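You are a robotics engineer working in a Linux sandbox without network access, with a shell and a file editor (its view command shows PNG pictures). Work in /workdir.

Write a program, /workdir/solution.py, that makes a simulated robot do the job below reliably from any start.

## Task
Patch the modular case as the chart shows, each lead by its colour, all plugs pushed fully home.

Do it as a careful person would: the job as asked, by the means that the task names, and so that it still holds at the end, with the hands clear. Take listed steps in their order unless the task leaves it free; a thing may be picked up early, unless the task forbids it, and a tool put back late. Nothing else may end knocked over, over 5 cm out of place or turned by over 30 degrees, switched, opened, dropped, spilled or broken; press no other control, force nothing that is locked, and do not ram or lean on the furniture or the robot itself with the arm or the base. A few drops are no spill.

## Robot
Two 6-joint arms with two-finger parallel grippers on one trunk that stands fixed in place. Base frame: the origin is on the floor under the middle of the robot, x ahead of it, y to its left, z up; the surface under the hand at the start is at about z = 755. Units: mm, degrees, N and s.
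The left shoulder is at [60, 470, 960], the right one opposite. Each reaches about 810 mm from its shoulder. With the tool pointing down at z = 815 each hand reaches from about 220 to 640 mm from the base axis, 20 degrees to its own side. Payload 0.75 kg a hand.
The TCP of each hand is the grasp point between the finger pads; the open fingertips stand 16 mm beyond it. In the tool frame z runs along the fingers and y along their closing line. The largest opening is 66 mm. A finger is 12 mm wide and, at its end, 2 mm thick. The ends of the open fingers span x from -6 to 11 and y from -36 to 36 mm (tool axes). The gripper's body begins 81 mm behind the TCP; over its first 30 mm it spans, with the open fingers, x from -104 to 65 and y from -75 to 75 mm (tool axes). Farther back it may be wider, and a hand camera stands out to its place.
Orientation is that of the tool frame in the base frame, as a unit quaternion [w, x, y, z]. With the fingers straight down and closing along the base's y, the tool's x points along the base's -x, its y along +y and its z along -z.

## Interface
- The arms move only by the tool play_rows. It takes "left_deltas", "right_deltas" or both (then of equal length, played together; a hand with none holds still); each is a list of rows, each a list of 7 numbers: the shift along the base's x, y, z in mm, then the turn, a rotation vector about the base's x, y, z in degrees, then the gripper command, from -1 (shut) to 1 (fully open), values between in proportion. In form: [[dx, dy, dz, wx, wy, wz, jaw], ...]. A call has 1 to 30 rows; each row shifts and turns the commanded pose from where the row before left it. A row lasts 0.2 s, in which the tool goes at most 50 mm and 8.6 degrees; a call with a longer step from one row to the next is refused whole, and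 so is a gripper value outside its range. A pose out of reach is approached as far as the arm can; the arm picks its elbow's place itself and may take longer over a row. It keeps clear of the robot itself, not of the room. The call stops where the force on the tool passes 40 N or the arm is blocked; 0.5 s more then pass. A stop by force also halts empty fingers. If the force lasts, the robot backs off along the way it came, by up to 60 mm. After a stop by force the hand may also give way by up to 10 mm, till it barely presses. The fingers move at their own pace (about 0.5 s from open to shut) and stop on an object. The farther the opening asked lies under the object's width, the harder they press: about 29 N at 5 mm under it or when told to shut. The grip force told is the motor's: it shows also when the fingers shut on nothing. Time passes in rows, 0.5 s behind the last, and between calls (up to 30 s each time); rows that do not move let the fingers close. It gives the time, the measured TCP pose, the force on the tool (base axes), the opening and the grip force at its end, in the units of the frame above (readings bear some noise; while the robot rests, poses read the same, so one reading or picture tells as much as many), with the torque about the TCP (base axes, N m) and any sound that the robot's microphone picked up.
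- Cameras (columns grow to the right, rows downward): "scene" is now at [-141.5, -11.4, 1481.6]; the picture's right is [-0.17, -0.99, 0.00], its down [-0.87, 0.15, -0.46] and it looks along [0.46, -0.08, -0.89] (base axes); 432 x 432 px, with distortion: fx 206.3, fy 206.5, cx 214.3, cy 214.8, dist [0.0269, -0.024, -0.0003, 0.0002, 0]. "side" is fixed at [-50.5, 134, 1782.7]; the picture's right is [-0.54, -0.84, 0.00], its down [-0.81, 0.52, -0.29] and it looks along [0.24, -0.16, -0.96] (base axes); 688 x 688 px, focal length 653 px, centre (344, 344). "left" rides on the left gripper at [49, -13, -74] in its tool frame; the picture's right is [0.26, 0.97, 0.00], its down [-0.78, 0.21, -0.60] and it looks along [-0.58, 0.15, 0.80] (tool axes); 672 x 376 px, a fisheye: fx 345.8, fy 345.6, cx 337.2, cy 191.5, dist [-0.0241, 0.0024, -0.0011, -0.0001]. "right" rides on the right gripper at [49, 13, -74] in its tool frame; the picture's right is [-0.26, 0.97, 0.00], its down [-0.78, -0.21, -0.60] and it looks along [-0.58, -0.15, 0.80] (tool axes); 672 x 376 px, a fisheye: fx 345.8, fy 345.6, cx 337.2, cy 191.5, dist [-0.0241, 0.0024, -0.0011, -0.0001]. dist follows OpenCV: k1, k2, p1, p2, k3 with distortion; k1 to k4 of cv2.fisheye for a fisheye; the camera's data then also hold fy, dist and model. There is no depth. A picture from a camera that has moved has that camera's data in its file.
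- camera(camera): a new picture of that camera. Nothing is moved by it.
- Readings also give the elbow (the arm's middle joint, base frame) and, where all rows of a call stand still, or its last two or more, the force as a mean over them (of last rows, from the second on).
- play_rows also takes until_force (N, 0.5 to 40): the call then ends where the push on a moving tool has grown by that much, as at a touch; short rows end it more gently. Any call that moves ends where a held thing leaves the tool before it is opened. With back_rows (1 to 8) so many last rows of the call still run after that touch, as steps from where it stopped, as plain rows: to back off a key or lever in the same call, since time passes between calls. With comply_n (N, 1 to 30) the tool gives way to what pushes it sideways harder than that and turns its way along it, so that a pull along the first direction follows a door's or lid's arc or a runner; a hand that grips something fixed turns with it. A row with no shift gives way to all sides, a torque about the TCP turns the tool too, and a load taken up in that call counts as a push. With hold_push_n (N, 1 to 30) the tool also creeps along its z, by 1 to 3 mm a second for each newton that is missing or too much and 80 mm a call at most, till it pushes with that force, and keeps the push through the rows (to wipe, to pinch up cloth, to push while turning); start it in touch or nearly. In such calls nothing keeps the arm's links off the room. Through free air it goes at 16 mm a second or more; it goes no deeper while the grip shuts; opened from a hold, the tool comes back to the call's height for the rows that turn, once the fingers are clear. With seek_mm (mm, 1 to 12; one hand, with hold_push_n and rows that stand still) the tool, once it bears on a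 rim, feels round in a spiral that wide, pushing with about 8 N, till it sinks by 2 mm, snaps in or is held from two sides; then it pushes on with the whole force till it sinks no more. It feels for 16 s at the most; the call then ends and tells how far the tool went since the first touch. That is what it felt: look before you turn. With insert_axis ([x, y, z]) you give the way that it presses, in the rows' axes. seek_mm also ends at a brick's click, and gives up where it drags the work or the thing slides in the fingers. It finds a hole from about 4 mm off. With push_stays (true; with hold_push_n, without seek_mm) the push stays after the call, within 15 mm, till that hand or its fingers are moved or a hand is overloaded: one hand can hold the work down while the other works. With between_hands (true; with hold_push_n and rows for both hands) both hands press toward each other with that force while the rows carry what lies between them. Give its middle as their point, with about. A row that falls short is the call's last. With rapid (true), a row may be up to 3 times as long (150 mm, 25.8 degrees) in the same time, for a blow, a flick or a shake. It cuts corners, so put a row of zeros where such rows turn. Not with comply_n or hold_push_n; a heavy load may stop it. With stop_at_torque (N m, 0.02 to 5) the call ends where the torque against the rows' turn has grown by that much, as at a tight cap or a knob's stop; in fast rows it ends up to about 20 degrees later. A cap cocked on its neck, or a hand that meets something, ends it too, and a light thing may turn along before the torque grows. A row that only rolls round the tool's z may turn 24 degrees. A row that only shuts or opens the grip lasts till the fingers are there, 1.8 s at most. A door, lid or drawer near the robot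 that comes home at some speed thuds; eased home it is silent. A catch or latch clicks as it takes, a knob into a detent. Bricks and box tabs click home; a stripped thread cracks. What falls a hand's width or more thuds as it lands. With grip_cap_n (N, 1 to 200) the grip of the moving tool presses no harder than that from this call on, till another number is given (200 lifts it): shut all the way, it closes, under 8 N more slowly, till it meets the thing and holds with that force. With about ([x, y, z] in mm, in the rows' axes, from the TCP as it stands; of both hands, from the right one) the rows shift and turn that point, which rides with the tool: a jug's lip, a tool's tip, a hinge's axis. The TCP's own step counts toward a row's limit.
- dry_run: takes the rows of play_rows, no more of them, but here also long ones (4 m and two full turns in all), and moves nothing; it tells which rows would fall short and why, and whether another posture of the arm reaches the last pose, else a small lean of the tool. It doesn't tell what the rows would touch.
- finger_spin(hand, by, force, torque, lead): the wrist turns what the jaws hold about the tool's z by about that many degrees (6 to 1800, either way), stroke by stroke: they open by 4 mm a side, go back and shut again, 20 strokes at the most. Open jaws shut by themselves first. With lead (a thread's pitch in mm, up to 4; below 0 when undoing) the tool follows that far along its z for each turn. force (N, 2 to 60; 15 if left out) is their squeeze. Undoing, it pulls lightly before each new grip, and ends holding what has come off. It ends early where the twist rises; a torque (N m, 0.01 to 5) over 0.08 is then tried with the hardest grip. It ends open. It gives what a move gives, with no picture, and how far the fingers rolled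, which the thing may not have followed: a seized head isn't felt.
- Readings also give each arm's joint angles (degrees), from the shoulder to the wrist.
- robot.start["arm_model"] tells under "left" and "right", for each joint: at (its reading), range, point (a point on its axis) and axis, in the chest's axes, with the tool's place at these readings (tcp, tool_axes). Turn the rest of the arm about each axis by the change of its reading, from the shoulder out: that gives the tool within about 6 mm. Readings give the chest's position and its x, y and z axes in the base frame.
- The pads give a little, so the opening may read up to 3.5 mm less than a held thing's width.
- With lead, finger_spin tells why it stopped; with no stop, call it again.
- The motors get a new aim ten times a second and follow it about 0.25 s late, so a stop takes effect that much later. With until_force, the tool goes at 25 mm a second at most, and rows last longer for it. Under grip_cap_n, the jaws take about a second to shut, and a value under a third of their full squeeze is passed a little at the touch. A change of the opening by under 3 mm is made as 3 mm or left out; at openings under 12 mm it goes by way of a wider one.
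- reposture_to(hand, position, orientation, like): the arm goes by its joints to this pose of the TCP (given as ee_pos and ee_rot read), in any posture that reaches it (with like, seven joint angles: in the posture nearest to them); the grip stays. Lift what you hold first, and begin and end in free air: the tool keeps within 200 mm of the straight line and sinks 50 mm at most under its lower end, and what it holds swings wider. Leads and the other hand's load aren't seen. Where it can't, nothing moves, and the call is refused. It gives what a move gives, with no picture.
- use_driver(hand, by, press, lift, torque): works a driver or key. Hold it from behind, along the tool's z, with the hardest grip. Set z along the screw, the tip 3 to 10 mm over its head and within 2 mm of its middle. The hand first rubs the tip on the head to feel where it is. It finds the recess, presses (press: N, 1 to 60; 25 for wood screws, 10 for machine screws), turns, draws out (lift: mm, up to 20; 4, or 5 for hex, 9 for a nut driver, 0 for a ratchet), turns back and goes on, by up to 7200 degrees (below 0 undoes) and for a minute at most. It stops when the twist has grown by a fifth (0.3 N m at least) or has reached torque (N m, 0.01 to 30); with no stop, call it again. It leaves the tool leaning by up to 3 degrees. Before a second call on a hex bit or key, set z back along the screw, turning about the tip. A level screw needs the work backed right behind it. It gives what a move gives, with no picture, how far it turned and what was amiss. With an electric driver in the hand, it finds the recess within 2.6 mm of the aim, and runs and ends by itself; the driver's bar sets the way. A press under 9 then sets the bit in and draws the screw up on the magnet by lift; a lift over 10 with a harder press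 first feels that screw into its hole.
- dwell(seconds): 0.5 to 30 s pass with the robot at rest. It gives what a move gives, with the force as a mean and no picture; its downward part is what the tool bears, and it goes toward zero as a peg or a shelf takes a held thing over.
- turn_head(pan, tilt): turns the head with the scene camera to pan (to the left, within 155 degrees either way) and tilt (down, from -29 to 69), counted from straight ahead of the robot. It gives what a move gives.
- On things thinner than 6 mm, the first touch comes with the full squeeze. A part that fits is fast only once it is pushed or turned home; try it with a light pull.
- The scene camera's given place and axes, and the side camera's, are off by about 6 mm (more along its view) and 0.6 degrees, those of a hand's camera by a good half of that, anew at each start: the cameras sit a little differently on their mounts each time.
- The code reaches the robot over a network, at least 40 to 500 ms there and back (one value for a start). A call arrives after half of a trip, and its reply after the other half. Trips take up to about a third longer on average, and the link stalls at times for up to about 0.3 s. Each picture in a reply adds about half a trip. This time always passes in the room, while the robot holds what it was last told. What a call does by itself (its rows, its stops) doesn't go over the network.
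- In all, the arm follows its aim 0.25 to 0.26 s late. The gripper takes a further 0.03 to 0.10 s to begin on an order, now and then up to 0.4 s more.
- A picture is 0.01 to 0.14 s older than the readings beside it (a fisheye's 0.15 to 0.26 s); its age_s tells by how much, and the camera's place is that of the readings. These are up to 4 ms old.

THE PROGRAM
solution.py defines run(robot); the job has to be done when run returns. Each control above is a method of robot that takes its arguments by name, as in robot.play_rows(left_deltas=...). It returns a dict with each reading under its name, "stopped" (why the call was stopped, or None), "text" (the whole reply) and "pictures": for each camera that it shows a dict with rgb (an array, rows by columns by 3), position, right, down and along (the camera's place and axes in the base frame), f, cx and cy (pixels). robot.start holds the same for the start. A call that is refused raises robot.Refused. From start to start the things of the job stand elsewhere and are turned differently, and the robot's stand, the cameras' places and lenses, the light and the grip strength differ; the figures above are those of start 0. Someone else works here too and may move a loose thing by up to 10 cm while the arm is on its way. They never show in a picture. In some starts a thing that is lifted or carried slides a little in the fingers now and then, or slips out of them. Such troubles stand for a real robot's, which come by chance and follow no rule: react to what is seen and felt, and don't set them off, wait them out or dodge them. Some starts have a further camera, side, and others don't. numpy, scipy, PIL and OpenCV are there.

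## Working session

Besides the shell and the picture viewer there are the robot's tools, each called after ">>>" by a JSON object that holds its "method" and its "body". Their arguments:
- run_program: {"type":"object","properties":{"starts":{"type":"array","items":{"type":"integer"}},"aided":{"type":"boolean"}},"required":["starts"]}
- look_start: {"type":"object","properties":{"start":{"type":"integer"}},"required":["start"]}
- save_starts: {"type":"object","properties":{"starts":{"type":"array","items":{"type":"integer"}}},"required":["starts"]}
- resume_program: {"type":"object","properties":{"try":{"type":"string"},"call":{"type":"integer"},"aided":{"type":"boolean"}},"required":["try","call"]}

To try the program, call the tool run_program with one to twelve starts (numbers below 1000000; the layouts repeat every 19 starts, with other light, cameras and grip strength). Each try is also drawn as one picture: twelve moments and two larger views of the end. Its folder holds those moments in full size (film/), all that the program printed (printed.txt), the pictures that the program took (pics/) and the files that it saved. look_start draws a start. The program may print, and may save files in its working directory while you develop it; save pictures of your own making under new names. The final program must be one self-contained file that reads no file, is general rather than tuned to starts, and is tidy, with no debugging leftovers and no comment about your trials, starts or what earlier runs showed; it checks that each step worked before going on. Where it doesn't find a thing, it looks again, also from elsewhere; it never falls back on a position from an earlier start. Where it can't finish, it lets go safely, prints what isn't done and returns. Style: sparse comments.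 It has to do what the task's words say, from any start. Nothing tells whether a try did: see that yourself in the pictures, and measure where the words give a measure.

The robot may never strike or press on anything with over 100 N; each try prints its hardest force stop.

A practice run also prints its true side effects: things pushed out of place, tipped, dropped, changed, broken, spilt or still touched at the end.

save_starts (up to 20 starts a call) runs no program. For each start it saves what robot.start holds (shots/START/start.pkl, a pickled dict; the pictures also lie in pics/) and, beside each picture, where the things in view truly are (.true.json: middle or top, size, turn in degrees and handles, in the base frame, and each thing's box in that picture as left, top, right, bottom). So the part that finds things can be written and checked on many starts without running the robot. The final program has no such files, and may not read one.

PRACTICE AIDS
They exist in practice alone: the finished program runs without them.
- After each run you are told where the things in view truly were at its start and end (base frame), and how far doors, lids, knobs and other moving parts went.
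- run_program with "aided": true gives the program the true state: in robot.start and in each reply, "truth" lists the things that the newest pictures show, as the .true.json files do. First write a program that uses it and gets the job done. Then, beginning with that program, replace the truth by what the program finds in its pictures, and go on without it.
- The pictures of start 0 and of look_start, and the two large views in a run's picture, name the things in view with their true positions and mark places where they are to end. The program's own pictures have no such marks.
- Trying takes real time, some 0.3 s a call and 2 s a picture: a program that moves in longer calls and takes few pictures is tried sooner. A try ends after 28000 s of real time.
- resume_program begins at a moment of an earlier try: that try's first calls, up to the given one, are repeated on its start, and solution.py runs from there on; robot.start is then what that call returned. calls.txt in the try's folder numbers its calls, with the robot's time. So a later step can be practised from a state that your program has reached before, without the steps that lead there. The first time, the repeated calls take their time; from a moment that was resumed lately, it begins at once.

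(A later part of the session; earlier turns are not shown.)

```bash
cd /workdir && sed -n 290,500p src/g_job.py
```

```text
            joint = held_plug(sights, self.held[arm], 1.5, 3)
            plug, sights = (joint, sights) if sight.rate(joint) > plug.score - doubt else (plug, [sight])
        self.note("held", arm, plug, len(sights), sight.rate(plug))
        self.held[arm], self.sights[arm] = plug, sights
        if arm.width < HOLDING_WIDTH or plug.score < 0.33:
            raise Setback("the plug is not seen in the fingers")
        return view

    def pivot(self, arm):
        """Swings the plug toward the fingers' direction by leaning its pin on the case's cheek."""
        rig, out, slant, extra = self.rig, self.panel.T[:3, 1] * arm.sign, self.slant_for(arm), 4.0
        for _ in range(3):
            plug = self.held[arm]
            start = slant_of(plug)
            if start < slant + 7:
                return
            hinge = plug.centre + plug.axis * ((PAD - plug.centre) @ plug.axis)
            length = norm(plug.tip - hinge) - PIN_RADIUS
            ball = self.site.at(45, arm.sign * (PANEL_Y + PIN_RADIUS), -24)

            def leaning(share, back):
                tilt = min(start - slant, 15) * (1 - share)
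                swing = np.radians(start + (slant - start) * share - tilt)
                R = facing(bearing(out), tilt)
                return pose(R, ball + (length * np.sin(swing) + back) * out + length * np.cos(swing) * UP - R @ hinge)

            if (arm.T[:3, 3] - ball) @ out < 40:
                rig.shift(arm, UP * max(HANG_HEIGHT - 40 - arm.T[2, 3], 0), speed=15)
                rig.move({arm: shifted(leaning(0, 70), UP * 300 - self.panel.T[:3, 0] * 40)}, speed=20)
            rig.move({arm: shifted(leaning(0, 20), UP * 15)}, speed=20)
            rig.settle(arm, leaning(0, 5), within=2, speed=10)
            rig.follow({arm: [leaning(share, -extra) for share in np.linspace(0, 1, 10)]}, free=False)
            rig.shift(arm, out * 35 + UP * 15, speed=12)
            axis = held_guess(slant).axis
            self.held[arm], self.sights[arm] = Plug(hinge + axis * ((plug.centre - hinge) @ plug.axis), axis), []
            self.measure(arm, 4, 10)
            extra += np.clip(0.4 * (slant_of(self.held[arm]) - slant), 0, 4)

    def put_down(self, arm):
        """Lets a hand's end of the lead go without a fall: it then hangs from the other hand or lies on something."""
        rig, other = self.rig, self.rig.other(arm)
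        if other in self.held:
            self.meet()
            rig.shift(other, UP * 170, speed=15)
        elif not self.placed():
            T = pose(facing(arm.sign * 90, PICK_TILT), self.site.at(20, arm.sign * 400, 300))
            rig.move({arm: shifted(arm.T, UP * max(T[2, 3] - arm.T[2, 3], 0))}, speed=15)
            rig.move({arm: T}, speed=20)
            rig.move({arm: pose(T[:3, :3], self.site.at(60, arm.sign * 270, 50 - CASE_HEIGHT))}, speed=15)
        else:
            rig.shift(arm, UP * (self.site.level_at(arm.T[:3, 3]) + 70 - arm.T[2, 3]), speed=10)
        self.release(arm)
        self.leave(arm)

    # Taking the hanging end

    def plumb_line(self):
        """Where a lead is hung: a point level with the hand that holds it."""
        return np.array([min(145, self.panel.T[0, 3] - 165), 0, HANG_HEIGHT])

    def station(self, holder, azimuth=80):
        R = facing(-holder.sign * azimuth, slant_of(self.held[holder]))
        return pose(R, self.plumb_line() + 55 * unit(R[:, 0] * [1, 1, 0]) - [0, 4 * holder.sign, 0])

    def meet(self, azimuth=70):
        x = self.plumb_line()[0]
        self.rig.move({arm: pose(facing(-arm.sign * azimuth, 26), [x, arm.sign * 90, 960]) for arm in self.arms}, speed=15)

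    def hang(self, holder):
        """Lifts the lead by its one end and lets the other end hang before the free hand."""
        rig, s, x = self.rig, holder.sign, self.plumb_line()[0]
        taker = rig.other(holder)
        taker.opening = FULL_OPENING
        goals = {taker: pose(facing(s * 80, 28), [x - 20, -s * 130, 960])}
        if wrapped(bearing(-holder.T[:3, 0]) * s) > -5:
            spot = holder.T[:2, 3] + [-20, s * 60]
            rig.move({holder: pose(facing(s * 90, 0), [*spot, max(900, holder.T[2, 3])])}, speed=20)
            rig.move({holder: pose(facing(s * 60, -10), [*spot, HANG_HEIGHT])}, speed=25, eased=True)
            rig.move(goals | {holder: pose(facing(-s * 20, 15), [x - 10, s * 230, HANG_HEIGHT])}, eased=True)
            goals = {}
        else:
            rig.shift(holder, UP * (HANG_HEIGHT - holder.T[2, 3]), speed=15)
        rig.move({holder: self.station(holder)}, eased=True)
        if goals:
            rig.move(goals)

    def await_hanging(self, taker, centre):
        plug = None
        for _ in range(10):
            view = self.rig.look(taker)
            before, plug = plug, hanging_plug(view, self.colour, centre, 70)
            self.note("hanging", taker, self.colour, plug, plug.centre - centre)
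            if before and min(plug.score, before.score) > FOUND:
                sway = plug.centre - before.centre
                if norm(np.cross(sway, unit(plug.centre - view.eye))) < 1.3 and norm(sway) < 9:
                    return plug
            self.rig.act("dwell", seconds=0.9)
        return None

    def way_to(self, taker, plug, side):
        """The tool's axes for taking a hanging plug, and the side to set it off to; None if the hand has no room."""
        slant, kink, azimuth = self.slant_for(taker) + 2, angle(plug.axis, -UP), -taker.sign * 80
        if kink < 12:
            return facing(azimuth, slant, 9 * side), side
        bend = turn(unit(np.cross(-UP, plug.axis)) * kink)
        cord = plug.centre - 45 * plug.axis + np.outer(range(0, 200, 5), UP)

        def room(R, side):
            T = taking(plug, R, side)
            gaps = np.linalg.norm(hand_points(taker, T, FULL_OPENING)[:, None] - cord, axis=2)
            merits = [self.site.merit(taker, taking(plug, R, side, back), FULL_OPENING) for back in (0, 67)]
            return min(gaps.min() - 8, *merits, 10)

        ways = [(bend @ facing(azimuth + off, slant, 9 * side), side) for off in range(-60, 61, 15) for side in (0, -1, 1)]
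        ways = [(room(R, side) - 3 * abs(side) - angle(R[:, 1], facing(azimuth)[:, 1]) / 25, R, side) for R, side in ways]
        merit, R, side = max(ways, key=lambda way: way[0])
        return (R, side) if merit > -2 else None

    def offer(self, holder, taker):
        """Turns the hanging lead until the free hand has a way to its plug; gives the plug and that way."""
        for azimuth in (None, 35, 130):
            if azimuth:
                self.rig.move({holder: self.station(holder, azimuth)}, speed=10, spin=3, eased=True)
            centre = holder.T[:3, 3] - 55 * unit(holder.T[:3, 0] * [1, 1, 0]) - 255 * UP
            plug = self.await_hanging(taker, centre)
            way = plug and self.way_to(taker, plug, int(np.copysign(1, (centre - plug.centre)[0] * taker.sign)))
            self.note("way", way and (turn_of(way[0] @ facing(-taker.sign * 80, 27).T), way[1]))
            if way:
                return plug, way
        raise Setback("the hanging plug was not seen at rest where the hand can take it")

    def take_hanging(self, taker):
        rig, holder, colour = self.rig, self.rig.other(taker), self.colour
        plug, way = self.offer(holder, taker)

        def refit(sights, *spread):
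            return fit_plug(sights, plug, hanging_spread(plug, sights[-1].view.eye, *spread), first=6000, size=200, seeds=3)

        sights = []
        for back, aside in ((67, 42), (43, -5)):
            rig.move({taker: taking(plug, *way, back, aside)}, speed=15)
            sights.append(Sight(rig.look(taker), colour))
            plug = refit(sights, 4, 8, 3, 4)
            plug = best_of([plug, refit(sights[-1:], 3, 4, 2, 3)])
            self.note("near", taker, colour, plug)
        if plug.score < FOUND:
            raise Setback("the hanging plug was lost from sight")
        rig.move({taker: taking(plug, *way, 24, 7)}, speed=10)
        for _ in range(3):
            rig.settle(taker, taking(plug, *way), within=1.5, speed=6)
            plug = refit([Sight(rig.look(taker), colour)], 4, 4, 3, 3)
            miss = gap(taking(plug, *way), taker.T)[:3] @ taker.T[:3, :3]
            self.note("there", taker, colour, plug, plug.moved(inv(taker.T)).centre, miss)
            if plug.score < FOUND or norm(miss * [1, 0.3, 1]) < 3.5:
                break
        self.grip(taker, plug)
        self.meet()
        self.measure(taker, 4, 8)
        self.measure(holder)

    # Plugging in

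    def approaches(self, arm, key, plug=None):
        """The ways for an arm to plug a jack, as merit and azimuth; the best comes first."""
        plug, mouth = plug or self.held.get(arm, GOOD_GRIP), self.panel.jack(key)
        cords = [bearing(self.panel.jack(end) - mouth) for end in self.placed() if end != key]

        def merit(azimuth):
            room = self.site.merit(arm, over(mouth, -HOME_DEPTH, plug, azimuth), 26, key)
            over_cord = any(abs(wrapped(cord - azimuth)) > 120 for cord in cords)
            return room - (abs(azimuth + arm.sign * 50) / 20 + 6 * over_cord) * np.clip(room / 10, 0, 1)
        return sorted(((merit(azimuth), azimuth) for azimuth in -arm.sign * np.arange(10, 125, 10)), reverse=True)

    def ease(self, arm, key, plug=None):
        return self.approaches(arm, key, plug)[0][0]

    def berth(self, arm, key, grips):
        """The jack to plug, and the grip for it: the one asked for, or else a free one nearby where the other arm takes over."""
        taken, other = self.site.seated.keys() | self.marked[self.colour], self.rig.other(arm)
        plans = sorted(itertools.product([key, *(JACKS.keys() - taken)], grips),
                       key=lambda plan: 32 * (plan[0] != key) + norm(JACKS[plan[0]] - JACKS[key]) + 4 * slant_of(plan[1]))
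        for jack, grip in plans:
            if self.ease(arm, jack, grip) > 2 and (jack == key or self.ease(other, jack, GOOD_GRIP) > 2):
                return jack, grip
        raise Setback("no jack is within reach")

    def slant_for(self, arm):
        """The slant at which an arm is to hold its end of the lead, allowing for getting a little less."""
        key = min(self.marked[self.colour], key=lambda key: arm.sign * key[1])
        return slant_of(self.berth(arm, key, [held_guess(slant - 4) for slant in SLANTS])[1]) + 4

    def azimuth_for(self, arm, key, pressing=True):
        """The best way to a jack; for pressing, one at which the robot lets the hand do so fully."""
        ways = self.approaches(arm, key)
        ways = [way for way in ways if way[0] > min(ways[0][0] - 1, 4)]
        for _, azimuth in ways if pressing else ():
            if not self.rig.shortfall(arm, over(self.panel.jack(key), -HOME_DEPTH - 3, ON_SHOULDER, azimuth), push=29):
                return azimuth
        return ways[0][1]

    def sight_jack(self, view, key):
        """Where a jack is by the readings of the arm that took the view; None if the panel isn't seen where it was."""
        view.slack = (1.5, 0.3)
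        found = self.panel.locate(view, 5)
        self.note("panel", found, apply(view.expected @ inv(view.T), self.panel.jack(key)) - self.panel.jack(key))
        return apply(view.expected @ inv(view.T), self.panel.jack(key)) if found else None

    def push(self, arm, plug, mouth, azimuth, deepest, force, hardest):
        """Pushes a plug down its jack, harder where it sticks; True if it snapped home."""
        rig, rig.heard = self.rig, ""
```

```bash
cd /workdir && cat src/c_arm.py src/f_site.py; cat e21.py dev.py mkplan.py
```

```text
JOINTS = [0, 1, 3, 4, 5, 6]
DOWN = np.diag([-1.0, 1.0, -1.0])
FULL_OPENING = 66.0
STICTION = np.array([0.15, 1.05, 0.32, 0.12, 0.18, 0.15])  # degrees
STIFFNESS = np.array([27.0, 46.0, 69.0, 12.0, 33.0, 6.0])  # N mm / square degree


def facing(azimuth, tilt=0.0, lean=0.0):
    """Tool axes with the fingers tilted toward an azimuth and the camera trailing."""
    return turn([0, 0, azimuth]) @ turn([lean, 0, 0]) @ turn([0, -tilt, 0]) @ DOWN


def bearing(v):
    return float(np.degrees(np.arctan2(v[1], v[0])))


def wrapped(degrees):
    return (degrees + 180) % 360 - 180


class Chain:
    def __init__(self, start, side):
        model = start["arm_model"][side]
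        chest = pose(np.array(start["chest axes"]).T, start["chest position"])
        self.rest = np.array(model["at"])[JOINTS]
        self.limits = np.array(model["range"])[JOINTS]
        self.points = apply(chest, np.array(model["point"])[JOINTS])
        self.axes = unit(np.array(model["axis"])[JOINTS] @ chest[:3, :3].T)
        self.tool = chest @ pose(np.array(model["tool_axes"]).T, model["tcp"])
        self.shoulder = self.points[1]

    def forward(self, q, jacobian=False):
        R, t, points, axes = np.eye(3), np.zeros(3), [], []
        for r, point, axis in zip(turn(self.axes * (q - self.rest)[:, None]), self.points, self.axes):
            points.append(R @ point + t)
            axes.append(R @ axis)
            t = t + R @ (point - r @ point)
            R = R @ r
        T = np.eye(4)
        T[:3, :3], T[:3, 3] = R @ self.tool[:3, :3], R @ self.tool[:3, 3] + t
        if not jacobian:
            return T
        axes = np.array(axes)
        return T, np.vstack([np.radians(np.cross(axes, T[:3, 3] - points).T), axes.T])

    def inverse(self, T, q):
        q, weight = np.array(q, float), np.repeat([1.0, 3.0], 3)
        for _ in range(30):
            now, J = self.forward(q, True)
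            error, J = gap(T, now) * weight, J * weight[:, None]
            if np.abs(error).max() < 0.02:
                break
            step = np.linalg.solve(J.T @ J + 0.02 * np.eye(6), J.T @ error)
            q += step * min(1, 25 / np.abs(step).max())
        return q

    def stretch(self, T):
        """Distance from the shoulder to the wrist when the tool is at T."""
        return norm(apply(T, [0, 0, -200]) - self.shoulder)

    def posture(self, T):
        """Joint angles for T with the elbow up and the wrist bent down; None if there are none."""
        if self.stretch(T) > 594:
            return None
        spin = self.axes[0, 2]
        out = bearing(apply(T, [0, 0, -200]) - self.shoulder)
        roll = wrapped(out - bearing(T[:3, 1]) + 90)
        q = np.array([spin * out, 5, 110, 0, 70, spin * roll])
        q = wrapped(self.inverse(T, q))
        if q[4] < 0:
            q = wrapped(self.inverse(T, q * [1, 1, 1, 1, -1, 1] + [0, 0, 0, 180, 0, 180]))
        within = np.all(q > self.limits[:, 0] + 4) and np.all(q < self.limits[:, 1] - 4)
        return q if within and np.abs(gap(T, self.forward(q))).max() < 0.5 else None


class Arm:
    """q: joint readings; bias: what the cameras showed them to be off by; aim: the commanded angles."""

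    load = np.zeros(6)

    def __init__(self, start, side):
        self.side, self.sign = side, 1 if side == "left" else -1
        self.chain = Chain(start, side)
        self.bias = np.zeros(6)
        self.opening = FULL_OPENING
        self.read(start)
        self.aim = self.q.copy()
        self.heading = np.zeros(6)
        self.lens = View(start["pictures"][side])
        self.lens.arm, self.lens.width = self, FULL_OPENING
        self.mount = inv(self.reading) @ self.lens.T

    def read(self, reply):
        w, x, y, z = reply[self.side + "_ee_rot"]
        self.reading = pose(Rotation.from_quat([x, y, z, w]).as_matrix(), reply[self.side + "_ee_pos"])
        self.q = self.chain.inverse(self.reading, np.array(reply[self.side + "_joint angles"])[JOINTS])
        self.force = np.array(reply[self.side + "_ft_force"])
        self.width = reply[self.side + "_gripper_width"]

    @property
    def T(self):
        return self.chain.forward(self.q + self.bias)

    def route(self, goal):
        """The poses on the way to the goal, by fraction: a straight line, turning the way the joints allow."""
        start, q = self.T, self.q + self.bias
        whole = gap(goal, start)
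        end = self.chain.posture(goal) if norm(whole[3:]) > 60 else None
        if end is None:
            return lambda s: nudged(start, whole * s)
        return lambda s: pose(self.chain.forward(q + (end - q) * s)[:3, :3], start[:3, 3] + whole[:3] * s)

    def aims(self, poses, push=0.0):
        """Commands that lead through the poses, with each joint led ahead by its stiction and its share of a push down."""
        at, aim, aims = self.q, self.aim - self.load, []
        q = self.q + self.bias
        for T in poses:
            q = self.chain.inverse(T, q)
            step = q - self.bias - at
            moves = np.abs(step) > 0.04
            self.heading = np.where(moves, np.sign(step), self.heading)
            at = at + step * moves
            aim = np.where(moves, at + STICTION * self.heading, aim)
            aims.append(aim)
        before, self.load = self.load, -push * self.chain.forward(q, True)[1][2] / STIFFNESS
        return list(aims + np.linspace(before, self.load, len(aims) + 1)[1:])

    def rows(self, aims):
        poses = [self.chain.forward(q) for q in [self.aim] + aims]
        return [np.r_[gap(b, a), self.opening / 33 - 1] for a, b in zip(poses, poses[1:])]


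class Rig:
    def __init__(self, robot):
        self.robot = robot
        self.left, self.right = (Arm(robot.start, side) for side in SIDES)
        self.arms = (self.left, self.right)
        self.reply = robot.start
        self.resting, self.heard = False, ""

    def other(self, arm):
        return self.right if arm is self.left else self.left

    def ask(self, control, **arguments):
        try:
            return getattr(self.robot, control)(**arguments)
        except self.robot.Refused as refusal:
            raise Setback(f"the robot refused: {refusal}") from refusal

    def act(self, control, **arguments):
        self.reply, self.resting = self.ask(control, **arguments), control == "dwell"
        for arm in self.arms:
            arm.read(self.reply)

    def play(self, aims):
        """Plays joint commands; False if the robot fell short."""
        rows = {arm: np.array(arm.rows(aims[arm])) for arm in aims}
        size = np.max([np.maximum(np.linalg.norm(r[:, :3], axis=1) / 49, np.linalg.norm(r[:, 3:6], axis=1) / 8.5)
                       for r in rows.values()], 0)
        parts = np.maximum(np.ceil(size), 1).astype(int)
        for arm, r in rows.items():
            r[:, :6] /= parts[:, None]
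            rows[arm] = np.repeat(r, parts, 0).tolist()
        for first in range(0, parts.sum(), 30):
            self.act("play_rows", **{arm.side + "_deltas": r[first:first + 30] for arm, r in rows.items()})
            self.heard += "".join(line for line in self.reply["text"].splitlines() if line.startswith("heard"))
            stopped = self.reply["stopped"]
            if stopped or "out of reach" in self.reply["text"]:
                for arm in aims:
                    if stopped or not arm.load.any():
                        arm.aim, arm.load = arm.q.copy(), np.zeros(6)
                if stopped:
                    raise Setback(f"the robot {stopped.split(';')[0]}")
                return False
        for arm in aims:
            arm.aim = aims[arm][-1]
        return True

    def follow(self, paths, free=True, push=0.0):
        """Leads hands through poses; in free air, what they then miss by is taken as the offset of the commands."""
        before = {arm: arm.q for arm in paths}
        done = self.play({arm: arm.aims(poses, push) for arm, poses in paths.items()})
        for arm in paths if done and free else ():
            way = np.abs(arm.q - before[arm])
            due = np.where(way > 0.4, arm.q + STICTION * arm.heading, np.clip(arm.aim, arm.q - STICTION, arm.q + STICTION))
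            arm.aim = arm.aim + (due - arm.aim) * np.interp(way.max(), [1, 4], [0.6, 1])
        return done

    def move(self, goals, speed=30.0, spin=7.0, eased=False, **options):
        """Moves hands to poses at so many mm and degrees a row."""
        routes = {arm: arm.route(goal) for arm, goal in goals.items()}
        rows = 1.0
        for route in routes.values():
            steps = np.array([gap(route(s + 0.125), route(s)) for s in np.arange(0, 1, 0.125)])
            rows = max(rows, 8 * np.linalg.norm(steps[:, :3], axis=1).max() / speed,
                       8 * np.linalg.norm(steps[:, 3:], axis=1).max() / spin)
        share = np.linspace(0, 1, int(np.ceil(rows * (1.5 if eased else 1))) + 1)[1:]
        if eased:
            share = (1 - np.cos(np.pi * share)) / 2
        return self.follow({arm: [route(s) for s in share] for arm, route in routes.items()}, **options)

    def shift(self, arm, by, **options):
        return self.move({arm: shifted(arm.T, by)}, **options)

    def settle(self, arm, goal, within=1.0, tries=3, **options):
        """Moves, and corrects until the readings are at the goal."""
        for _ in range(tries):
            if not self.move({arm: goal}, **options):
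                return False
            if norm(gap(goal, arm.T)[:3]) < within:
                break
        return True

    def shortfall(self, arm, T, push=0.0):
        """By how many mm the robot would stop short of a nearby pose, to keep clear of itself."""
        row = arm.rows(copy.copy(arm).aims([T], push))[0].tolist()
        text = self.ask("dry_run", **{arm.side + "_deltas": [row]})["text"]
        return max(map(float, re.findall(r"short by ([\d.]+)", text)), default=0.0)

    def jaws(self, arm, opening):
        arm.opening = opening
        self.play({arm: [arm.aim] * 3})

    def picture(self, camera):
        if not self.resting:
            self.act("dwell", seconds=0.5)
        return View(self.ask("camera", camera=camera)["pictures"][camera])

    def look(self, arm):
        view = self.picture(arm.side)
        view.T = view.expected = arm.T @ arm.mount
        view.arm, view.q, view.width = arm, arm.q, arm.width
        return view


class Calibration:
    """A Kalman filter for the case's frame, the arms' joint offsets and their cameras' mounts."""

    CASE = [10, 10, 3, 0.05, 0.05, 1.5]
    ARM = [1, 0.7, 0.8, 2.5, 1.7, 3, 2.5, 2.5, 2.5, 0.3, 0.3, 0.3]
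    NOISE = np.diag(np.repeat([0.4, 0.1], 3) ** 2)

    def __init__(self, panel, arms):
        self.panel, self.arms = panel, arms
        self.case, self.mounts = panel.T, [arm.mount for arm in arms]
        self.x = np.zeros(30)
        self.P = np.diag(np.r_[self.CASE, self.ARM, self.ARM] ** 2)

    def _camera(self, view, x):
        i = self.arms.index(view.arm)
        own = x[6 + 12 * i:18 + 12 * i]
        return view.arm.chain.forward(view.q + own[:6]) @ nudged(self.mounts[i], own[6:])

    def predict(self, view):
        view.T = view.expected = self._camera(view, self.x)

    def loosen(self, T):
        """Forgets where on the desk the case was; it is now about at T."""
        self.case = self.panel.T = nudged(self.panel.T, gap(T, self.panel.T) * [1, 1, 0, 0, 0, 1])
        self.x[:6] = 0
        self.P[:6], self.P[:, :6] = 0, 0
        self.P[:6, :6] = np.diag(np.square([40, 40, 0.5, 0.05, 0.05, 8]))

    def add(self, view):
        """Takes in a view that the panel has corrected; False if it contradicts the earlier ones."""
        seen, x = inv(self.panel.T) @ view.T, self.x
        for _ in range(3):
            miss, H = slopes(lambda x: gap(self._camera(view, x), nudged(self.case, x[:6]) @ seen), x)
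            surprise = H @ (x - self.x) - miss
            weight = np.linalg.inv(H @ self.P @ H.T + view.spread + self.NOISE)
            gain = self.P @ H.T @ weight
            x = self.x + gain @ surprise
        if surprise @ weight @ surprise > 60:
            return False
        self.x, self.P = x, self.P - gain @ H @ self.P
        self.panel.T = nudged(self.case, x[:6])
        for arm, mount, own in zip(self.arms, self.mounts, x[6:].reshape(2, 12)):
            arm.bias, arm.mount = own[:6], nudged(mount, own[6:])
        return True


DESK_HEIGHT = 755.0
PLATFORM_EDGE, PLATFORM_TOP, PLATFORM_UNDERSIDE = 177.0, 833.0, 773.0


def box_points(x, y, z, step=12):
    axes = [np.linspace(low, high, max(2, int((high - low) / step) + 1)) for low, high in (x, y, z)]
    points = np.stack(np.meshgrid(*axes), -1).reshape(-1, 3)
    return points[((points == points.min(0)) | (points == points.max(0))).any(1)]


def box_distance(points, x, y, z):
    low, high = np.array([x, y, z]).T
    over = np.maximum(low - points, points - high)
    return np.linalg.norm(np.maximum(over, 0), axis=1) + np.minimum(over.max(1), 0)


HAND_BODY = np.r_[box_points((-29, 21), (-75, 75), (-145, -81)), box_points((-104, -45), (-25, 25), (-150, -105)),
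                  box_points((-38, 38), (-38, 38), (-240, -145), 25)]
CAMERA_BODY = box_points((-15, 16), (-14, 14), (-14, 13))
FINGER_BODY = np.linspace(FINGER[[0, 1, 4, 5]], FINGER[[2, 3, 6, 7]], 9).reshape(-1, 3)


def hand_points(arm, T, opening):
    finger = FINGER_BODY + [0, opening / 2, 0]
    return apply(T, np.r_[finger, finger * [1, -1, 1], CAMERA_BODY + arm.mount[:3, 3], HAND_BODY])


class Site:
    """What stands around the hands: desk, platform, case, chart and the plugs already seated."""

    def __init__(self, panel):
        self.panel, self.chart = panel, panel.T @ CHART_BEHIND_CASE
        self.seated = {}

    @property
    def desk(self):
        return self.panel.T[2, 3] - CASE_HEIGHT

    def at(self, x, y, z):
        return apply(self.panel.T, [x, y, z])

    def local(self, point):
        return apply(inv(self.panel.T), point)

    def level_at(self, point):
        """The height of the surface under a point."""
        x, y, _ = self.local(point)
        if point[0] < PLATFORM_EDGE + 10:
            return PLATFORM_TOP
        return self.panel.T[2, 3] if PANEL_X[0] < x < PANEL_X[1] and abs(y) < PANEL_Y else self.desk

    def clearance(self, points, but=None):
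        """Distance of the points from everything but the surface that they work on."""
        local = self.local(points)
        gaps = [box_distance(points, (-400, PLATFORM_EDGE), (-700, 700), (PLATFORM_UNDERSIDE, PLATFORM_TOP)),
                box_distance(local, (PANEL_X[0], PANEL_X[1] + 10), (-PANEL_Y, PANEL_Y), (-CASE_HEIGHT, 3)),
                box_distance(apply(inv(self.chart), points), (-130, CHART_TOP), (-CHART_HALF_WIDTH, CHART_HALF_WIDTH), (-40, 0)),
                points[:, 2] - self.desk]
        gaps = [g[2 * len(FINGER_BODY):] for g in gaps] + [g[:2 * len(FINGER_BODY)] + 12 for g in gaps]
        for key in self.seated.keys() - {but}:
            off = local - JACKS[key]
            gaps.append(np.hypot(np.hypot(off[:, 0], off[:, 1]), np.maximum(off[:, 2] - 42, 0)) - BODY_RADIUS + 6)
        return min(g.min() for g in gaps)

    def passable(self, arm, T):
        """Whether the hand's straight way to a pose keeps well clear of everything."""
        route = arm.route(T)
        return min(self.clearance(hand_points(arm, route(s), FULL_OPENING)) for s in np.linspace(0, 1, 16)) > 18

    def merit(self, arm, T, opening, but=None):
        """How much room there is at a pose, for the hand and in the joints; below 0 if there is none."""
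        q = arm.chain.posture(T)
        if q is None:
            return -100.0
        return min(self.clearance(hand_points(arm, T, opening), but), (590 - arm.chain.stretch(T)) * 0.6,
                   q[4] - 8, 165 - abs(q[5]), 20)
RESUME=['/workdir/runs/026_start29/ck_159.pkl','/workdir/runs/026_start22/ck_153.pkl']
def main(j):
    rig=j.rig; DEV['colour']=j.colour
    j.recover(); key=j.placed()[0]; arm=j.handiest([key]); az=j.visit(arm,key)
    mouth,depth=j.inspect(arm,key,30); T=over(mouth,-depth,GOOD_GRIP,az); print(arm.side,az)
    for back in (10,3,0): rig.move({arm:shifted(T,-T[:3,2]*back)},speed=8)
    j.grip(arm,GOOD_GRIP.moved(T)); T=arm.T
    def show(w):
        rig.look(arm); print(w,gap(arm.T,T),arm.force,rig.reply.get(arm.side+'_moment'),arm.width,[(t['centre'],t['tilt']) for t in DEV['truth'] if t['name']==j.colour+' modular plug'],rig.heard)
    show('gripped')
    for pull in (6,10,14,18,22):
        for tw in (10,-10,0):
            risen=arm.T[2,3]-T[2,3]
            if risen>16: break
            Tt=pose(turn(UP*tw),mouth)@pose(np.eye(3),-mouth)@T
            route=arm.route(shifted(Tt,UP*(risen+1)))
            rig.follow({arm:[route(s) for s in (0.33,0.67,1)]},free=False,push=-pull)
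            show(f'pull {pull} tw {tw}')


import pickle,time
np.set_printoptions(precision=1,suppress=True,linewidth=200)
LOG=[]; CALLS=[]; DEV=dict(truth=None,verbose=True)
class Spy:
    def __init__(s,robot): s._r=robot; s.start=robot.start; s.Refused=robot.Refused; s.n=0; s.t=0; DEV['truth']=robot.start.get('truth'); DEV['spy']=s
    def __getattr__(s,name):
        if name=='dry_run': return lambda **kw: (setattr(s,'n',s.n+1), s._r.dry_run(**kw))[1]
        def call(**kw):
            L=getattr(s._r,name)(**kw); s.n+=1; s.t=L.get('time',s.t)
            CALLS.append((s.n,name,kw,{k:v for k,v in L.items() if k not in('pictures','truth')}))
            if name=='camera':
                DEV['truth']=L.get('truth'); DEV['shot']=L['pictures'][kw['camera']]
            else:
                extra=[l[:230] for l in L['text'].split('\n') if not l.startswith(('time','left_','right_','chest','head','left joints','right joints','stops so far'))]
                if extra: print(f'   >>#{s.n}',extra)
            return L
        return call
_move,_look,_jaws=Rig.move,Rig.look,Rig.jaws
def move(s,goals,*a,**k):
    r=_move(s,goals,*a,**k)
    if DEV['verbose']:
        for arm,T in goals.items(): print(f"#{s.robot.n} t={s.robot.t} {arm.side[0]} {arm.T[:3,3]} miss={gap(arm.T,T)} F={arm.force} w={arm.width} q={arm.q.round().astype(int)}")
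    return r
def note(cam,v,rig,**kw):
    sh=dict(DEV['shot']); sh['jpg']=cv2.imencode('.jpg',sh.pop('rgb')[...,::-1],[cv2.IMWRITE_JPEG_QUALITY,98,cv2.IMWRITE_JPEG_SAMPLING_FACTOR,cv2.IMWRITE_JPEG_SAMPLING_FACTOR_444])[1]
    import traceback; who=[f.name for f in traceback.extract_stack()[:-2]][-3:]
    LOG.append(dict(cam=cam,name='/'.join(who),shot=sh,T=v.T.copy(),T0=v.T.copy(),call=rig.robot.n,time=rig.robot.t,truth=DEV['truth'],arms={a.side:dict(T=a.T,q=a.q,bias=a.bias,mount=a.mount,width=a.width,opening=a.opening,cast=getattr(a,'cast',None)) for a in rig.arms},**kw))
    if 0: print(f'   pic {len(LOG)-1} {cam} {who[-1]}')
def look(s,arm):
    v=_look(s,arm); note(arm.side,v,s); return v
def fmt(p): return f'[{p.score:.2f} c={p.centre} ax={p.axis.round(2).tolist()}]'
def vs_truth(p,colour):
    P=true_plugs(colour)
    if not P: return ''
    c,d,tilt=min(P,key=lambda k:norm(k[0]-p.centre)); return f'| T z={c[2]:.0f} err={p.centre+10*p.axis-c} tilt {angle(p.axis,-UP):.1f}/{tilt}'+('' if d is None else f' dir {angle(d,p.axis):.1f}')
class Pk(pickle.Pickler):
    def persistent_id(s,o):
        if isinstance(o,type) and globals().get(o.__name__) is o and o.__module__==Job.__module__: return o.__name__
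        if isinstance(o,Spy): return 'spy'
class Upk(pickle.Unpickler):
    def persistent_load(s,n): return DEV['spy'] if n=='spy' else globals()[n]
def checkpoint(j):
    keep=j.sights; j.sights={a:[] for a in keep}
    with open(f'ck_{j.rig.robot.n}.pkl','wb') as f: Pk(f).dump(j)
    j.sights=keep
def jnote(s,what,*a):
    head=f'#{s.rig.robot.n} t={s.rig.robot.t:.0f} p{len(LOG)-1} {what}'
    if what=='state':
        DEV['setbacks']=DEV.get('setbacks',0)
        if s.rig.robot.t>DEV.get('limit',1750): raise RuntimeError('dev time limit')
        DEV['colour']=a[0]; checkpoint(s); print(head,a[0],[x.side[0] for x in s.held],[k for k,c in s.site.seated.items() if c==a[0]])
    elif what=='alone': DEV['alone']=a[0]
    elif what=='held':
        arm,p,n,own=a; alone=DEV['alone']; colour=DEV['colour']; w=p.moved(arm.T); LOG[-1]['plug']=(w.centre,w.axis); LOG[-1]['colour']=colour; LOG[-1]['inhand']=(p.centre,p.axis)
        print(head,arm.side[0],f'{p.score:.2f} n{n} slant {slant_of(p):.1f} c={p.centre} tip={p.tip} (own {own:.2f} alone {alone.score:.2f} {slant_of(alone):.1f} {norm(alone.tip-p.tip):.1f}) w={arm.width}',vs_truth(w,colour))
    elif what in('hanging','near','there','lying','standing'):
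        arm,colour,p=a[:3]; LOG[-1]['plug']=(p.centre,p.axis); LOG[-1]['colour']=colour; print(head,fmt(p),vs_truth(p,colour),*a[3:])
    elif what=='done':
        v=s.rig.picture('scene'); note('scene',v,s.rig)
        print(head,a[0],[(t['name'].split()[0],[round(x) for x in apply(inv(s.panel.T),t['centre'])],round(t['top_z']-806)) for t in DEV['truth'] or [] if t['name'].endswith('modular lead') and t['name'].split()[0] in s.site.seated.values()],[[round(x) for x in t['centre']-s.panel.jack(min(JACKS,key=lambda k:norm(s.panel.jack(k)-t['centre'])))*[1,1,0]] for t in DEV['truth'] or [] if t['name']==a[0]+' modular plug'])
    elif what=='review': print(head,' '.join(f'{"FB"[k[0]]}{k[1]}:{v[0]:.2f}/{v[1]:.0f}' for k,v in a[0].items()))
    else: print(head,*a)
Job.note=jnote
def jaws(s,arm,o):
    _jaws(s,arm,o)
    if DEV['verbose']: print(f'#{s.robot.n} jaws {arm.side[0]} {o} -> {arm.width}')
Rig.move,Rig.look,Rig.jaws=move,look,jaws
def snap(rig,cam):
    v=View(rig.robot.camera(camera=cam)['pictures'][cam]); note(cam,v,rig); return v
def dump():
    pickle.dump(LOG,open('log.pkl','wb'))
def true_plugs(name):
    P=[t for t in DEV['truth'] or [] if t['name']==name+' modular plug']; L=[t for t in DEV['truth'] or [] if t['name']==name+' modular lead']
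    out=[]
    for t in P:
        c=np.array(t['centre']); d=None
        if L:
            rear=min(np.array(L[0]['corners']),key=lambda k:abs(norm(k-c)-33))
            if abs(norm(rear-c)-33)<3: d=unit(c-rear)
        out.append((c,d,t['tilt']))
    return out
def tr(name): print('   T',name,[(c,None if d is None else d.round(2).tolist(),t) for c,d,t in true_plugs(name)])
_follow=Rig.follow; STEPS=[]
def follow(s,paths,*a,**k):
    pre={arm:(arm.q.copy(),arm.heading.copy(),arm.aim.copy(),arm.chain.inverse(p[-1],arm.q+arm.bias)-arm.bias) for arm,p in paths.items()}
    try: return _follow(s,paths,*a,**k)
    finally:
        for arm,(q,h,aim,goal) in pre.items(): STEPS.append(dict(n=s.robot.n,side=arm.side,q0=q,h0=h,aim0=aim,goal=goal,q1=arm.q.copy(),h1=arm.heading.copy(),free=k.get('free',True),rows=len(paths[arm]),F=arm.force))
Rig.follow=follow
class Tee:
    def __init__(s): s.f=open('out.txt','w')
    def write(s,t): s.f.write(t); s.f.flush()
    def flush(s): pass
RESUME=None
def run(robot):
    import sys,traceback
    t0=time.time(); DEV['verbose']=False; spy=Spy(robot); old=sys.stdout; sys.stdout=Tee(); end='ok'
    try:
        if RESUME and robot.start['time']>1:
            for path in RESUME:
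                j=Upk(open(path,'rb')).load()
                if abs(j.rig.reply['time']-robot.start['time'])<1.5: break
            spy.n=int(path.split('_')[-1][:-4]); j.rig.resting=False
        else: j=Job(spy)
        main(j)
    except Setback as e: end=f'SETBACK {e}'
    except Exception: end=traceback.format_exc()[-600:]
    finally: print(end); sys.stdout=old; dump(); pickle.dump(STEPS,open('steps.pkl','wb')); pickle.dump(CALLS,open('calls.pkl','wb')); print(end,'sim',spy.t,'wall',round(time.time()-t0))
# mkplan.py '{start:(faults,leads)}' -> e20.py
import sys,glob,json
P=eval(sys.argv[1]); K={}
for s in P:
    f=(sorted(glob.glob(f'runs/*_start{s}/pics/000_left.json'))+glob.glob(f'shots/{s}/pics/*left.json'))[0]; K[tuple(json.load(open(f))['position'])]=P[s]
src=open('e19.py').read(); src=src[:src.index('PLANS=')]
src+=f'''PLANS={K}
def main(j):
    p=j.rig.robot.start['pictures']['left']['position']; k=min(PLANS,key=lambda k:norm(np.subtract(k,p))); faults,leads=PLANS[k]
    j.attempt(j.prepare,3); FAULTS.update(faults); print('PLAN',FAULTS,j.panel.T[:3,3]); DEV['limit']=1500
    if leads:
        for c in leads.split(): j.patch(c)
    else:
        for step in (j.patch_all,j.review,j.patch_all): j.attempt(step)
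    print('UNDONE',j.undone())
'''
open('e20.py','w').write(src); print(K)
```

```bash
cd /workdir && ls runs | tail -30; cat runs/027*/out.txt | cut -c1-220 | tail -40; ls runs/026_start29 runs/026_start22 | head -80
```

```text
023_start26
023_start30
023_start33
023_start35
023_start36
023_start46
024_start21
024_start22
024_start24
024_start28
024_start29
024_start32
024_start45
025_start1001
025_start1003
025_start1006
025_start1009
025_start1012
025_start1013
025_start1014
025_start1016
026_start1003
026_start1012
026_start1016
026_start21
026_start22
026_start24
026_start28
026_start29
027_start29
#167 t=227 p0 case [-1.5 -0.6 -0.8  0.1 -0.3  0. ]
#174 t=238 p1 panel 15 [ 0.1 -0.3  0.1]
#174 t=238 p1 standing [0.64 c=[459.5  82.2 819.6] ax=[-0.03, 0.04, -1.0]] | T z=812 err=[ 1.2  2.6 -2.4] tilt 3.0/0 dir 3.0 [ -0.9   1.5 -31.6]
left -50
gripped [0. 0. 0. 0. 0. 0.] [-8.1  6.6  3.8] [0.17, 0.12, -0.06] 12.5 [([376.0, 50.0, 613.0], 14), ([459.0, 80.0, 812.0], 1)] heard: snap
pull 6 tw 10 [-0.5 -0.7  0.6  0.2 -0.1  9.8] [ -9.2   7.8 -14.2] [-0.19, -0.01, 0.06] 12.5 [([376.0, 50.0, 613.0], 14), ([459.0, 80.0, 812.0], 1)] heard: snap
pull 6 tw -10 [  0.3   0.1   2.1  -0.4  -0.2 -10.1] [-13.9   8.8  -7.6] [-0.1, -0.23, 0.06] 12.5 [([377.0, 48.0, 612.0], 14), ([459.0, 80.0, 814.0], 0)] heard: snap
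pull 6 tw 0 [ 0.  -0.7  2.3  0.1 -0.2 -0.1] [ 8.7 -6.5 -9.6] [0.27, 0.43, -0.07] 12.5 [([377.0, 49.0, 612.0], 14), ([459.0, 80.0, 814.0], 1)] heard: snap
pull 10 tw 10 [-0.2 -1.1  2.5  0.2 -0.3  9.9] [ -3.1   2.9 -18.2] [-0.22, 0.02, 0.04] 12.5 [([377.0, 49.0, 612.0], 14), ([459.0, 80.0, 815.0], 1)] heard: snap
pull 10 tw -10 [  0.9  -0.3   5.6  -0.5  -0.1 -10. ] [-17.2  13.8  -9.4] [0.01, -0.27, 0.04] 12.5 [([377.0, 48.0, 612.0], 14), ([459.0, 80.0, 818.0], 1)] heard: snap
pull 10 tw 0 [ 0.7 -1.   5.8 -0.1 -0.1 -0.1] [  9.9  -7.9 -11.7] [0.2, 0.43, -0.03] 12.5 [([377.0, 48.0, 612.0], 14), ([459.0, 80.0, 818.0], 1)] heard: snap
pull 14 tw 10 [ 0.1 -1.3  6.1  0.3 -0.5 10.3] [  1.6   0.2 -20. ] [-0.35, -0.03, 0.0] 12.5 [([377.0, 48.0, 612.0], 14), ([459.0, 80.0, 818.0], 1)] heard: snap
pull 14 tw -10 [ 2.  -0.  11.6 -0.6 -0.1 -9.8] [-16.   12.8 -12.4] [0.04, -0.16, 0.07] 12.5 [([376.0, 45.0, 613.0], 14), ([460.0, 80.0, 823.0], 1)] heard: snap
pull 14 tw 0 [ 2.  -1.1 11.9 -0.1 -0.1 -0.2] [ 13.3 -10.6 -13.6] [0.35, 0.56, -0.06] 12.5 [([375.0, 46.0, 614.0], 14), ([460.0, 80.0, 824.0], 2)] heard: snap
pull 18 tw 10 [ 3.7 -1.3 12.8 -0.  -0.8 10.3] [  7.6  -5.6 -23.1] [-0.15, 0.15, 0.05] 12.5 [([372.0, 47.0, 616.0], 13), ([462.0, 80.0, 825.0], 1)] heard: snap
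pull 18 tw -10 [ 5.4 -1.2 18.3 -0.9 -0.5 -9.5] [ -9.    9.  -15.8] [0.13, -0.14, 0.07] 12.5 [([372.0, 46.0, 618.0], 13), ([463.0, 79.0, 830.0], 2)] heard: snap
ok
runs/026_start22:
calls.pkl
calls.txt
ck_114.pkl
ck_148.pkl
ck_153.pkl
ck_180.pkl
ck_181.pkl
ck_182.pkl
ck_183.pkl
ck_184.pkl
ck_270.pkl
ck_272.pkl
ck_356.pkl
ck_372.pkl
ck_407.pkl
ck_411.pkl
ck_443.pkl
ck_478.pkl
ck_524.pkl
ck_540.pkl
ck_552.pkl
ck_612.pkl
ck_647.pkl
ck_65.pkl
ck_693.pkl
ck_81.pkl
film.png
log.pkl
out.txt
printed.txt
solution.py
steps.pkl

runs/026_start29:
calls.pkl
calls.txt
ck_113.pkl
ck_157.pkl
ck_159.pkl
ck_185.pkl
ck_186.pkl
ck_223.pkl
ck_224.pkl
ck_256.pkl
ck_257.pkl
ck_293.pkl
ck_310.pkl
ck_360.pkl
ck_363.pkl
ck_407.pkl
ck_430.pkl
ck_461.pkl
ck_485.pkl
ck_501.pkl
ck_509.pkl
ck_538.pkl
ck_570.pkl
ck_600.pkl
ck_65.pkl
ck_81.pkl
film.png
log.pkl
out.txt
printed.txt
solution.py
steps.pkl
```

```bash
cd /workdir && cat e19.py; cat src/a_base.py src/z_run.py
```

```text
# fault injection: opens a hand at chosen moments
FAULTS={}
def drop(j,arm,why):
    print(f'#{j.rig.robot.n} FAULT {why} {j.colour} {arm.side}'); j.rig.jaws(arm,22); j.rig.jaws(arm,0); raise Setback('the held thing left the tool')
def due(j,when):
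    if FAULTS.get(j.colour)==when: del FAULTS[j.colour]; return True
_pivot,_await,_insert,_enter,_hang=Job.pivot,Job.await_hanging,Job.insert,Job.enter,Job.hang
def pivot(j,arm):
    if due(j,'lifted'): drop(j,arm,'lifted')
    _pivot(j,arm)
    if due(j,'pivoted'): drop(j,arm,'pivoted')
def awaith(j,taker,centre):
    if due(j,'hung'): drop(j,j.rig.other(taker),'hung')
    return _await(j,taker,centre)
def insert(j,arm,key):
    if len(j.held)==2 and due(j,'met'): drop(j,arm,'met')
    if len(j.held)==1 and due(j,'waiting'): drop(j,arm,'waiting')
    _insert(j,arm,key)
def enter(j,arm,key,az):
    if len(j.held)==2 and due(j,'over1'): drop(j,arm,'over1')
    if len(j.held)==1 and due(j,'over2'): drop(j,arm,'over2')
    return _enter(j,arm,key,az)
Job.pivot,Job.await_hanging,Job.insert,Job.enter=pivot,awaith,insert,enter
PLANS=[dict(red='lifted',white='met',purple='pivoted'),dict(red='over1',green='waiting'),dict(white='hung',blue='over2'),dict(red='pivoted',green='over2',orange='over1'),dict(red='waiting',orange='hung'),{},{},{}]
def main(j):
    j.attempt(j.prepare,3); k=[i for i,(x,y) in enumerate(WHERE) if norm(j.panel.T[:2,3]-[x,y])<24]
    FAULTS.update(PLANS[k[0]] if k else {}); print('PLAN',FAULTS,j.panel.T[:3,3]); DEV['limit']=1900
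    for step in (j.patch_all,j.review,j.patch_all): j.attempt(step)
    print('UNDONE',j.undone())
WHERE=[(309,-50),(357,0),(407,0),(357,-50),(457,-50)]
import contextlib
import copy
import itertools
import re

import cv2
import numpy as np
from scipy.spatial.transform import Rotation

SIDES = ("left", "right")
UP = np.array([0.0, 0.0, 1.0])
RANDOM = np.random.default_rng(0)


class Setback(Exception):
    """A step did not work; the state of the job says how to go on."""


def unit(v):
    v = np.asarray(v, float)
    return v / np.maximum(np.linalg.norm(v, axis=-1, keepdims=True), 1e-12)


def norm(v):
    return float(np.linalg.norm(v))


def turn(degrees):
    return Rotation.from_rotvec(np.radians(degrees)).as_matrix()


def turn_of(R):
    return np.degrees(Rotation.from_matrix(R).as_rotvec())


def angle(a, b):
    return float(np.degrees(np.arccos(np.clip(unit(a) @ unit(b), -1, 1))))


def pose(R, p):
    T = np.eye(4)
    u, _, v = np.linalg.svd(R)
    T[:3, :3], T[:3, 3] = u @ v, p
    return T


def inv(T):
    return pose(T[:3, :3].T, -T[:3, :3].T @ T[:3, 3])


def apply(T, points):
    return np.asarray(points, float) @ T[:3, :3].T + T[:3, 3]


def nudged(T, step):
    """T shifted by step[:3] and turned about its own origin by step[3:]."""
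    return pose(turn(step[3:]) @ T[:3, :3], T[:3, 3] + step[:3])


def shifted(T, by):
    return pose(T[:3, :3], T[:3, 3] + by)


def gap(T, origin):
    return np.r_[T[:3, 3] - origin[:3, 3], turn_of(T[:3, :3] @ origin[:3, :3].T)]


def slopes(function, x, step=0.01):
    value = function(x)
    return value, np.stack([(function(x + d) - value) / step for d in np.eye(len(x)) * step], 1)


def search(rate, levers, first, size, seeds=1, rounds=9):
    """Cross-entropy search for the z (unit normal prior) with the best rate(z, tolerance in mm)."""
    count = len(levers)
    z = RANDOM.standard_normal((first, count))
    z = z[np.argsort(0.003 * (z ** 2).sum(1) - rate(z, norm(levers) / 2))]
    results = []
    while len(results) < seeds and len(z):
        mean, root = z[0], np.eye(count) * 0.6
        z = z[np.linalg.norm(z - mean, axis=1) > 1.2]
        for k in range(1, rounds + 1):
            tries = mean + RANDOM.standard_normal((size, count)) @ root.T
            tolerance = norm(root * levers[:, None]) * min(0.4, 1 - k / rounds)
            best = tries[np.argsort(0.003 * (tries ** 2).sum(1) - rate(tries, tolerance))[:size // 10]]
            root = np.linalg.cholesky((best - mean).T @ (best - mean) / len(best) + 0.08 * root @ root.T)
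            mean = best.mean(0)
        results.append((float(rate(mean[None], 0)[0]), mean))
    return max(results, key=lambda result: result[0])


class View:
    """A picture with its lens and its pose T (x right, y down, z ahead)."""

    def __init__(self, shot):
        self.rgb = np.ascontiguousarray(shot["rgb"][..., :3])
        self.T = pose(np.array([shot["right"], shot["down"], shot["along"]]).T, shot["position"])
        self.expected, self.slack, self.spread = self.T, (15.0, 4.0), None
        self.f = np.array([shot["f"], shot.get("fy", shot["f"])])
        self.c = np.array([shot["cx"], shot["cy"]])
        self.fisheye = shot.get("model") == "fisheye"
        k = list(shot.get("dist", [0] * 5))
        self.k = k[:4] if self.fisheye else [k[0], k[1], k[4], 0]

    @property
    def eye(self):
        return self.T[:3, 3]

    def _stretch(self, t):
        t2, k = t * t, self.k
        return 1 + t2 * (k[0] + t2 * (k[1] + t2 * (k[2] + t2 * k[3])))

    def project(self, points, T=None):
        T = self.T if T is None else T
        X = (points - T[:3, 3]) @ T[:3, :3]
        r = np.maximum(np.hypot(X[..., 0], X[..., 1]), 1e-9)
        t = np.minimum(np.arctan2(r, X[..., 2]), 1.5 if self.fisheye else 1.05)
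        t = t if self.fisheye else np.tan(t)
        return X[..., :2] * (t * self._stretch(t) / r)[..., None] * self.f + self.c

    def rays(self, pixels):
        m = (np.asarray(pixels, float) - self.c) / self.f
        t = d = np.maximum(np.linalg.norm(m, axis=-1, keepdims=True), 1e-9)
        for _ in range(6):
            t = d / self._stretch(t)
        t = t if self.fisheye else np.arctan(t)
        return np.concatenate([m * np.sin(t) / d, np.cos(t)], -1) @ self.T[:3, :3].T

    def inside(self, pixels, margin=2):
        size = np.array(self.rgb.shape[1::-1])
        return np.all((pixels >= margin) & (pixels <= size - 1 - margin), -1)

    def sample(self, pixels, image=None):
        image = self.rgb if image is None else image
        uv = np.asarray(pixels, np.float32)
        flat = uv.reshape(-1, uv.shape[-2], 2)
        out = cv2.remap(image, flat, None, cv2.INTER_LINEAR, borderMode=cv2.BORDER_REPLICATE)
        return out.reshape(uv.shape[:-1] + image.shape[2:])


class Sheet:
    """A raster on the plane z = 0 of a frame: rows run along -x, columns along -y."""

    def __init__(self, T, x_range, y_range, step):
        self.T, self.step = T, step
        self.corner = np.array([x_range[1], y_range[1]], float)
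        self.shape = (int((x_range[1] - x_range[0]) / step) + 1, int((y_range[1] - y_range[0]) / step) + 1)

    def world(self, cells):
        xy = self.corner - np.asarray(cells, float) * self.step
        return apply(self.T, np.concatenate([xy, np.zeros_like(xy[..., :1])], -1))

    def cell(self, xy):
        return (self.corner - np.asarray(xy, float)[..., :2]) / self.step

    def render(self, view, image=None):
        """The view laid onto the sheet, and where the view covers it."""
        rows, cols = (np.arange(n // 4 + 2) * 4 + 1.5 - 4 for n in np.add(self.shape, 4))
        uv = view.project(self.world(np.stack(np.meshgrid(rows, cols, indexing="ij"), -1)))
        uv = cv2.resize(uv.astype(np.float32), None, fx=4, fy=4)[4:4 + self.shape[0], 4:4 + self.shape[1]]
        return view.sample(uv, image), view.inside(uv)


def peaks(score, floor, apart, most):
    """Sub-pixel local maxima of a score map as (row, column, value), best first."""
    top = (score >= cv2.dilate(score, np.ones((apart, apart), np.uint8))) & (score > floor)
    top[[0, -1]] = top[:, [0, -1]] = False
    r, c = np.nonzero(top)
    order = np.argsort(-score[r, c])[:most]
    r, c = r[order], c[order]
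    s = score[r, c]
    dr = (score[r + 1, c] - score[r - 1, c]) / (2 * (2 * s - score[r + 1, c] - score[r - 1, c]) + 1e-9)
    dc = (score[r, c + 1] - score[r, c - 1]) / (2 * (2 * s - score[r, c + 1] - score[r, c - 1]) + 1e-9)
    return np.stack([r + dr, c + dc, s], 1)


def fit_view(view, points, pixels):
    """Sets the view's pose and its covariance so that the points fall on the pixels; gives the misses."""
    x, prior = np.zeros(6), np.diag(np.repeat(view.slack, 3) ** -2.0)
    for noise in (6.0, 4.0, 2.0, 1.0, 0.6, 0.6):
        miss, J = slopes(lambda x: (view.project(points, nudged(view.expected, x)) - pixels).ravel(), x)
        weighted = J.T / (noise ** 2 + 0.2 * miss ** 2)
        view.spread = np.linalg.inv(weighted @ J + prior)
        x -= view.spread @ (weighted @ miss + prior @ x)
    view.T = nudged(view.expected, x)
    return np.linalg.norm(view.project(points) - pixels, axis=1)


def run(robot):
    print(Job(robot).work())
```

```bash
cd /workdir && grep -H " pull " runs/02[0-4]*/out.txt | cut -c1-160 | head -60; cat sum.sh o.sh lastpics.py
```

```text
#!/bin/bash
# sum.sh RUN : setbacks and faults
for d in runs/$1_start*; do r=${d#runs/}; echo "== $r"; ./o.sh $r "FAULT|lead:|UNDONE|>>.*(stopped|pop)|Error|way None" 400 | sed -E "s/\['(heard: pop', ')?stopped in row [0-9]+ \((\w+) hand\): the (force|arm).*/STOP \2 \3/; s/ lead: the robot stopped.*/ (stop)/; s/^#([0-9]+) t=[0-9]+ p[0-9]+ way None/noway/" | cut -c1-70 | uniq -c | sed 's/^ *1 //; s/^ *//' | paste -sd'|'; done
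#!/bin/bash
# o.sh RUN [grep pattern]
sed 's/\[ */[/g; s/  */ /g' runs/$1/out.txt | grep -E "${2:-.}" | cut -c1-${3:-200}
import sys,glob,cv2,numpy as np
# last review pictures of runs: lastpics.py RUN...
rows=[]
for r in sys.argv[1:]:
    P=sorted(glob.glob(f'runs/{r}/pics/*.png'))
    L=[p for p in P if 'left' in p][-2:]; R=[p for p in P if 'right' in p][-3:]
    ims=[cv2.rotate(cv2.imread(p),cv2.ROTATE_180) for p in (L[0],R[0])]
    cv2.putText(ims[0],r,(5,18),0,.6,(0,255,255),2)
    rows.append(np.hstack(ims))
cv2.imwrite('v/a.png',np.vstack(rows))
```

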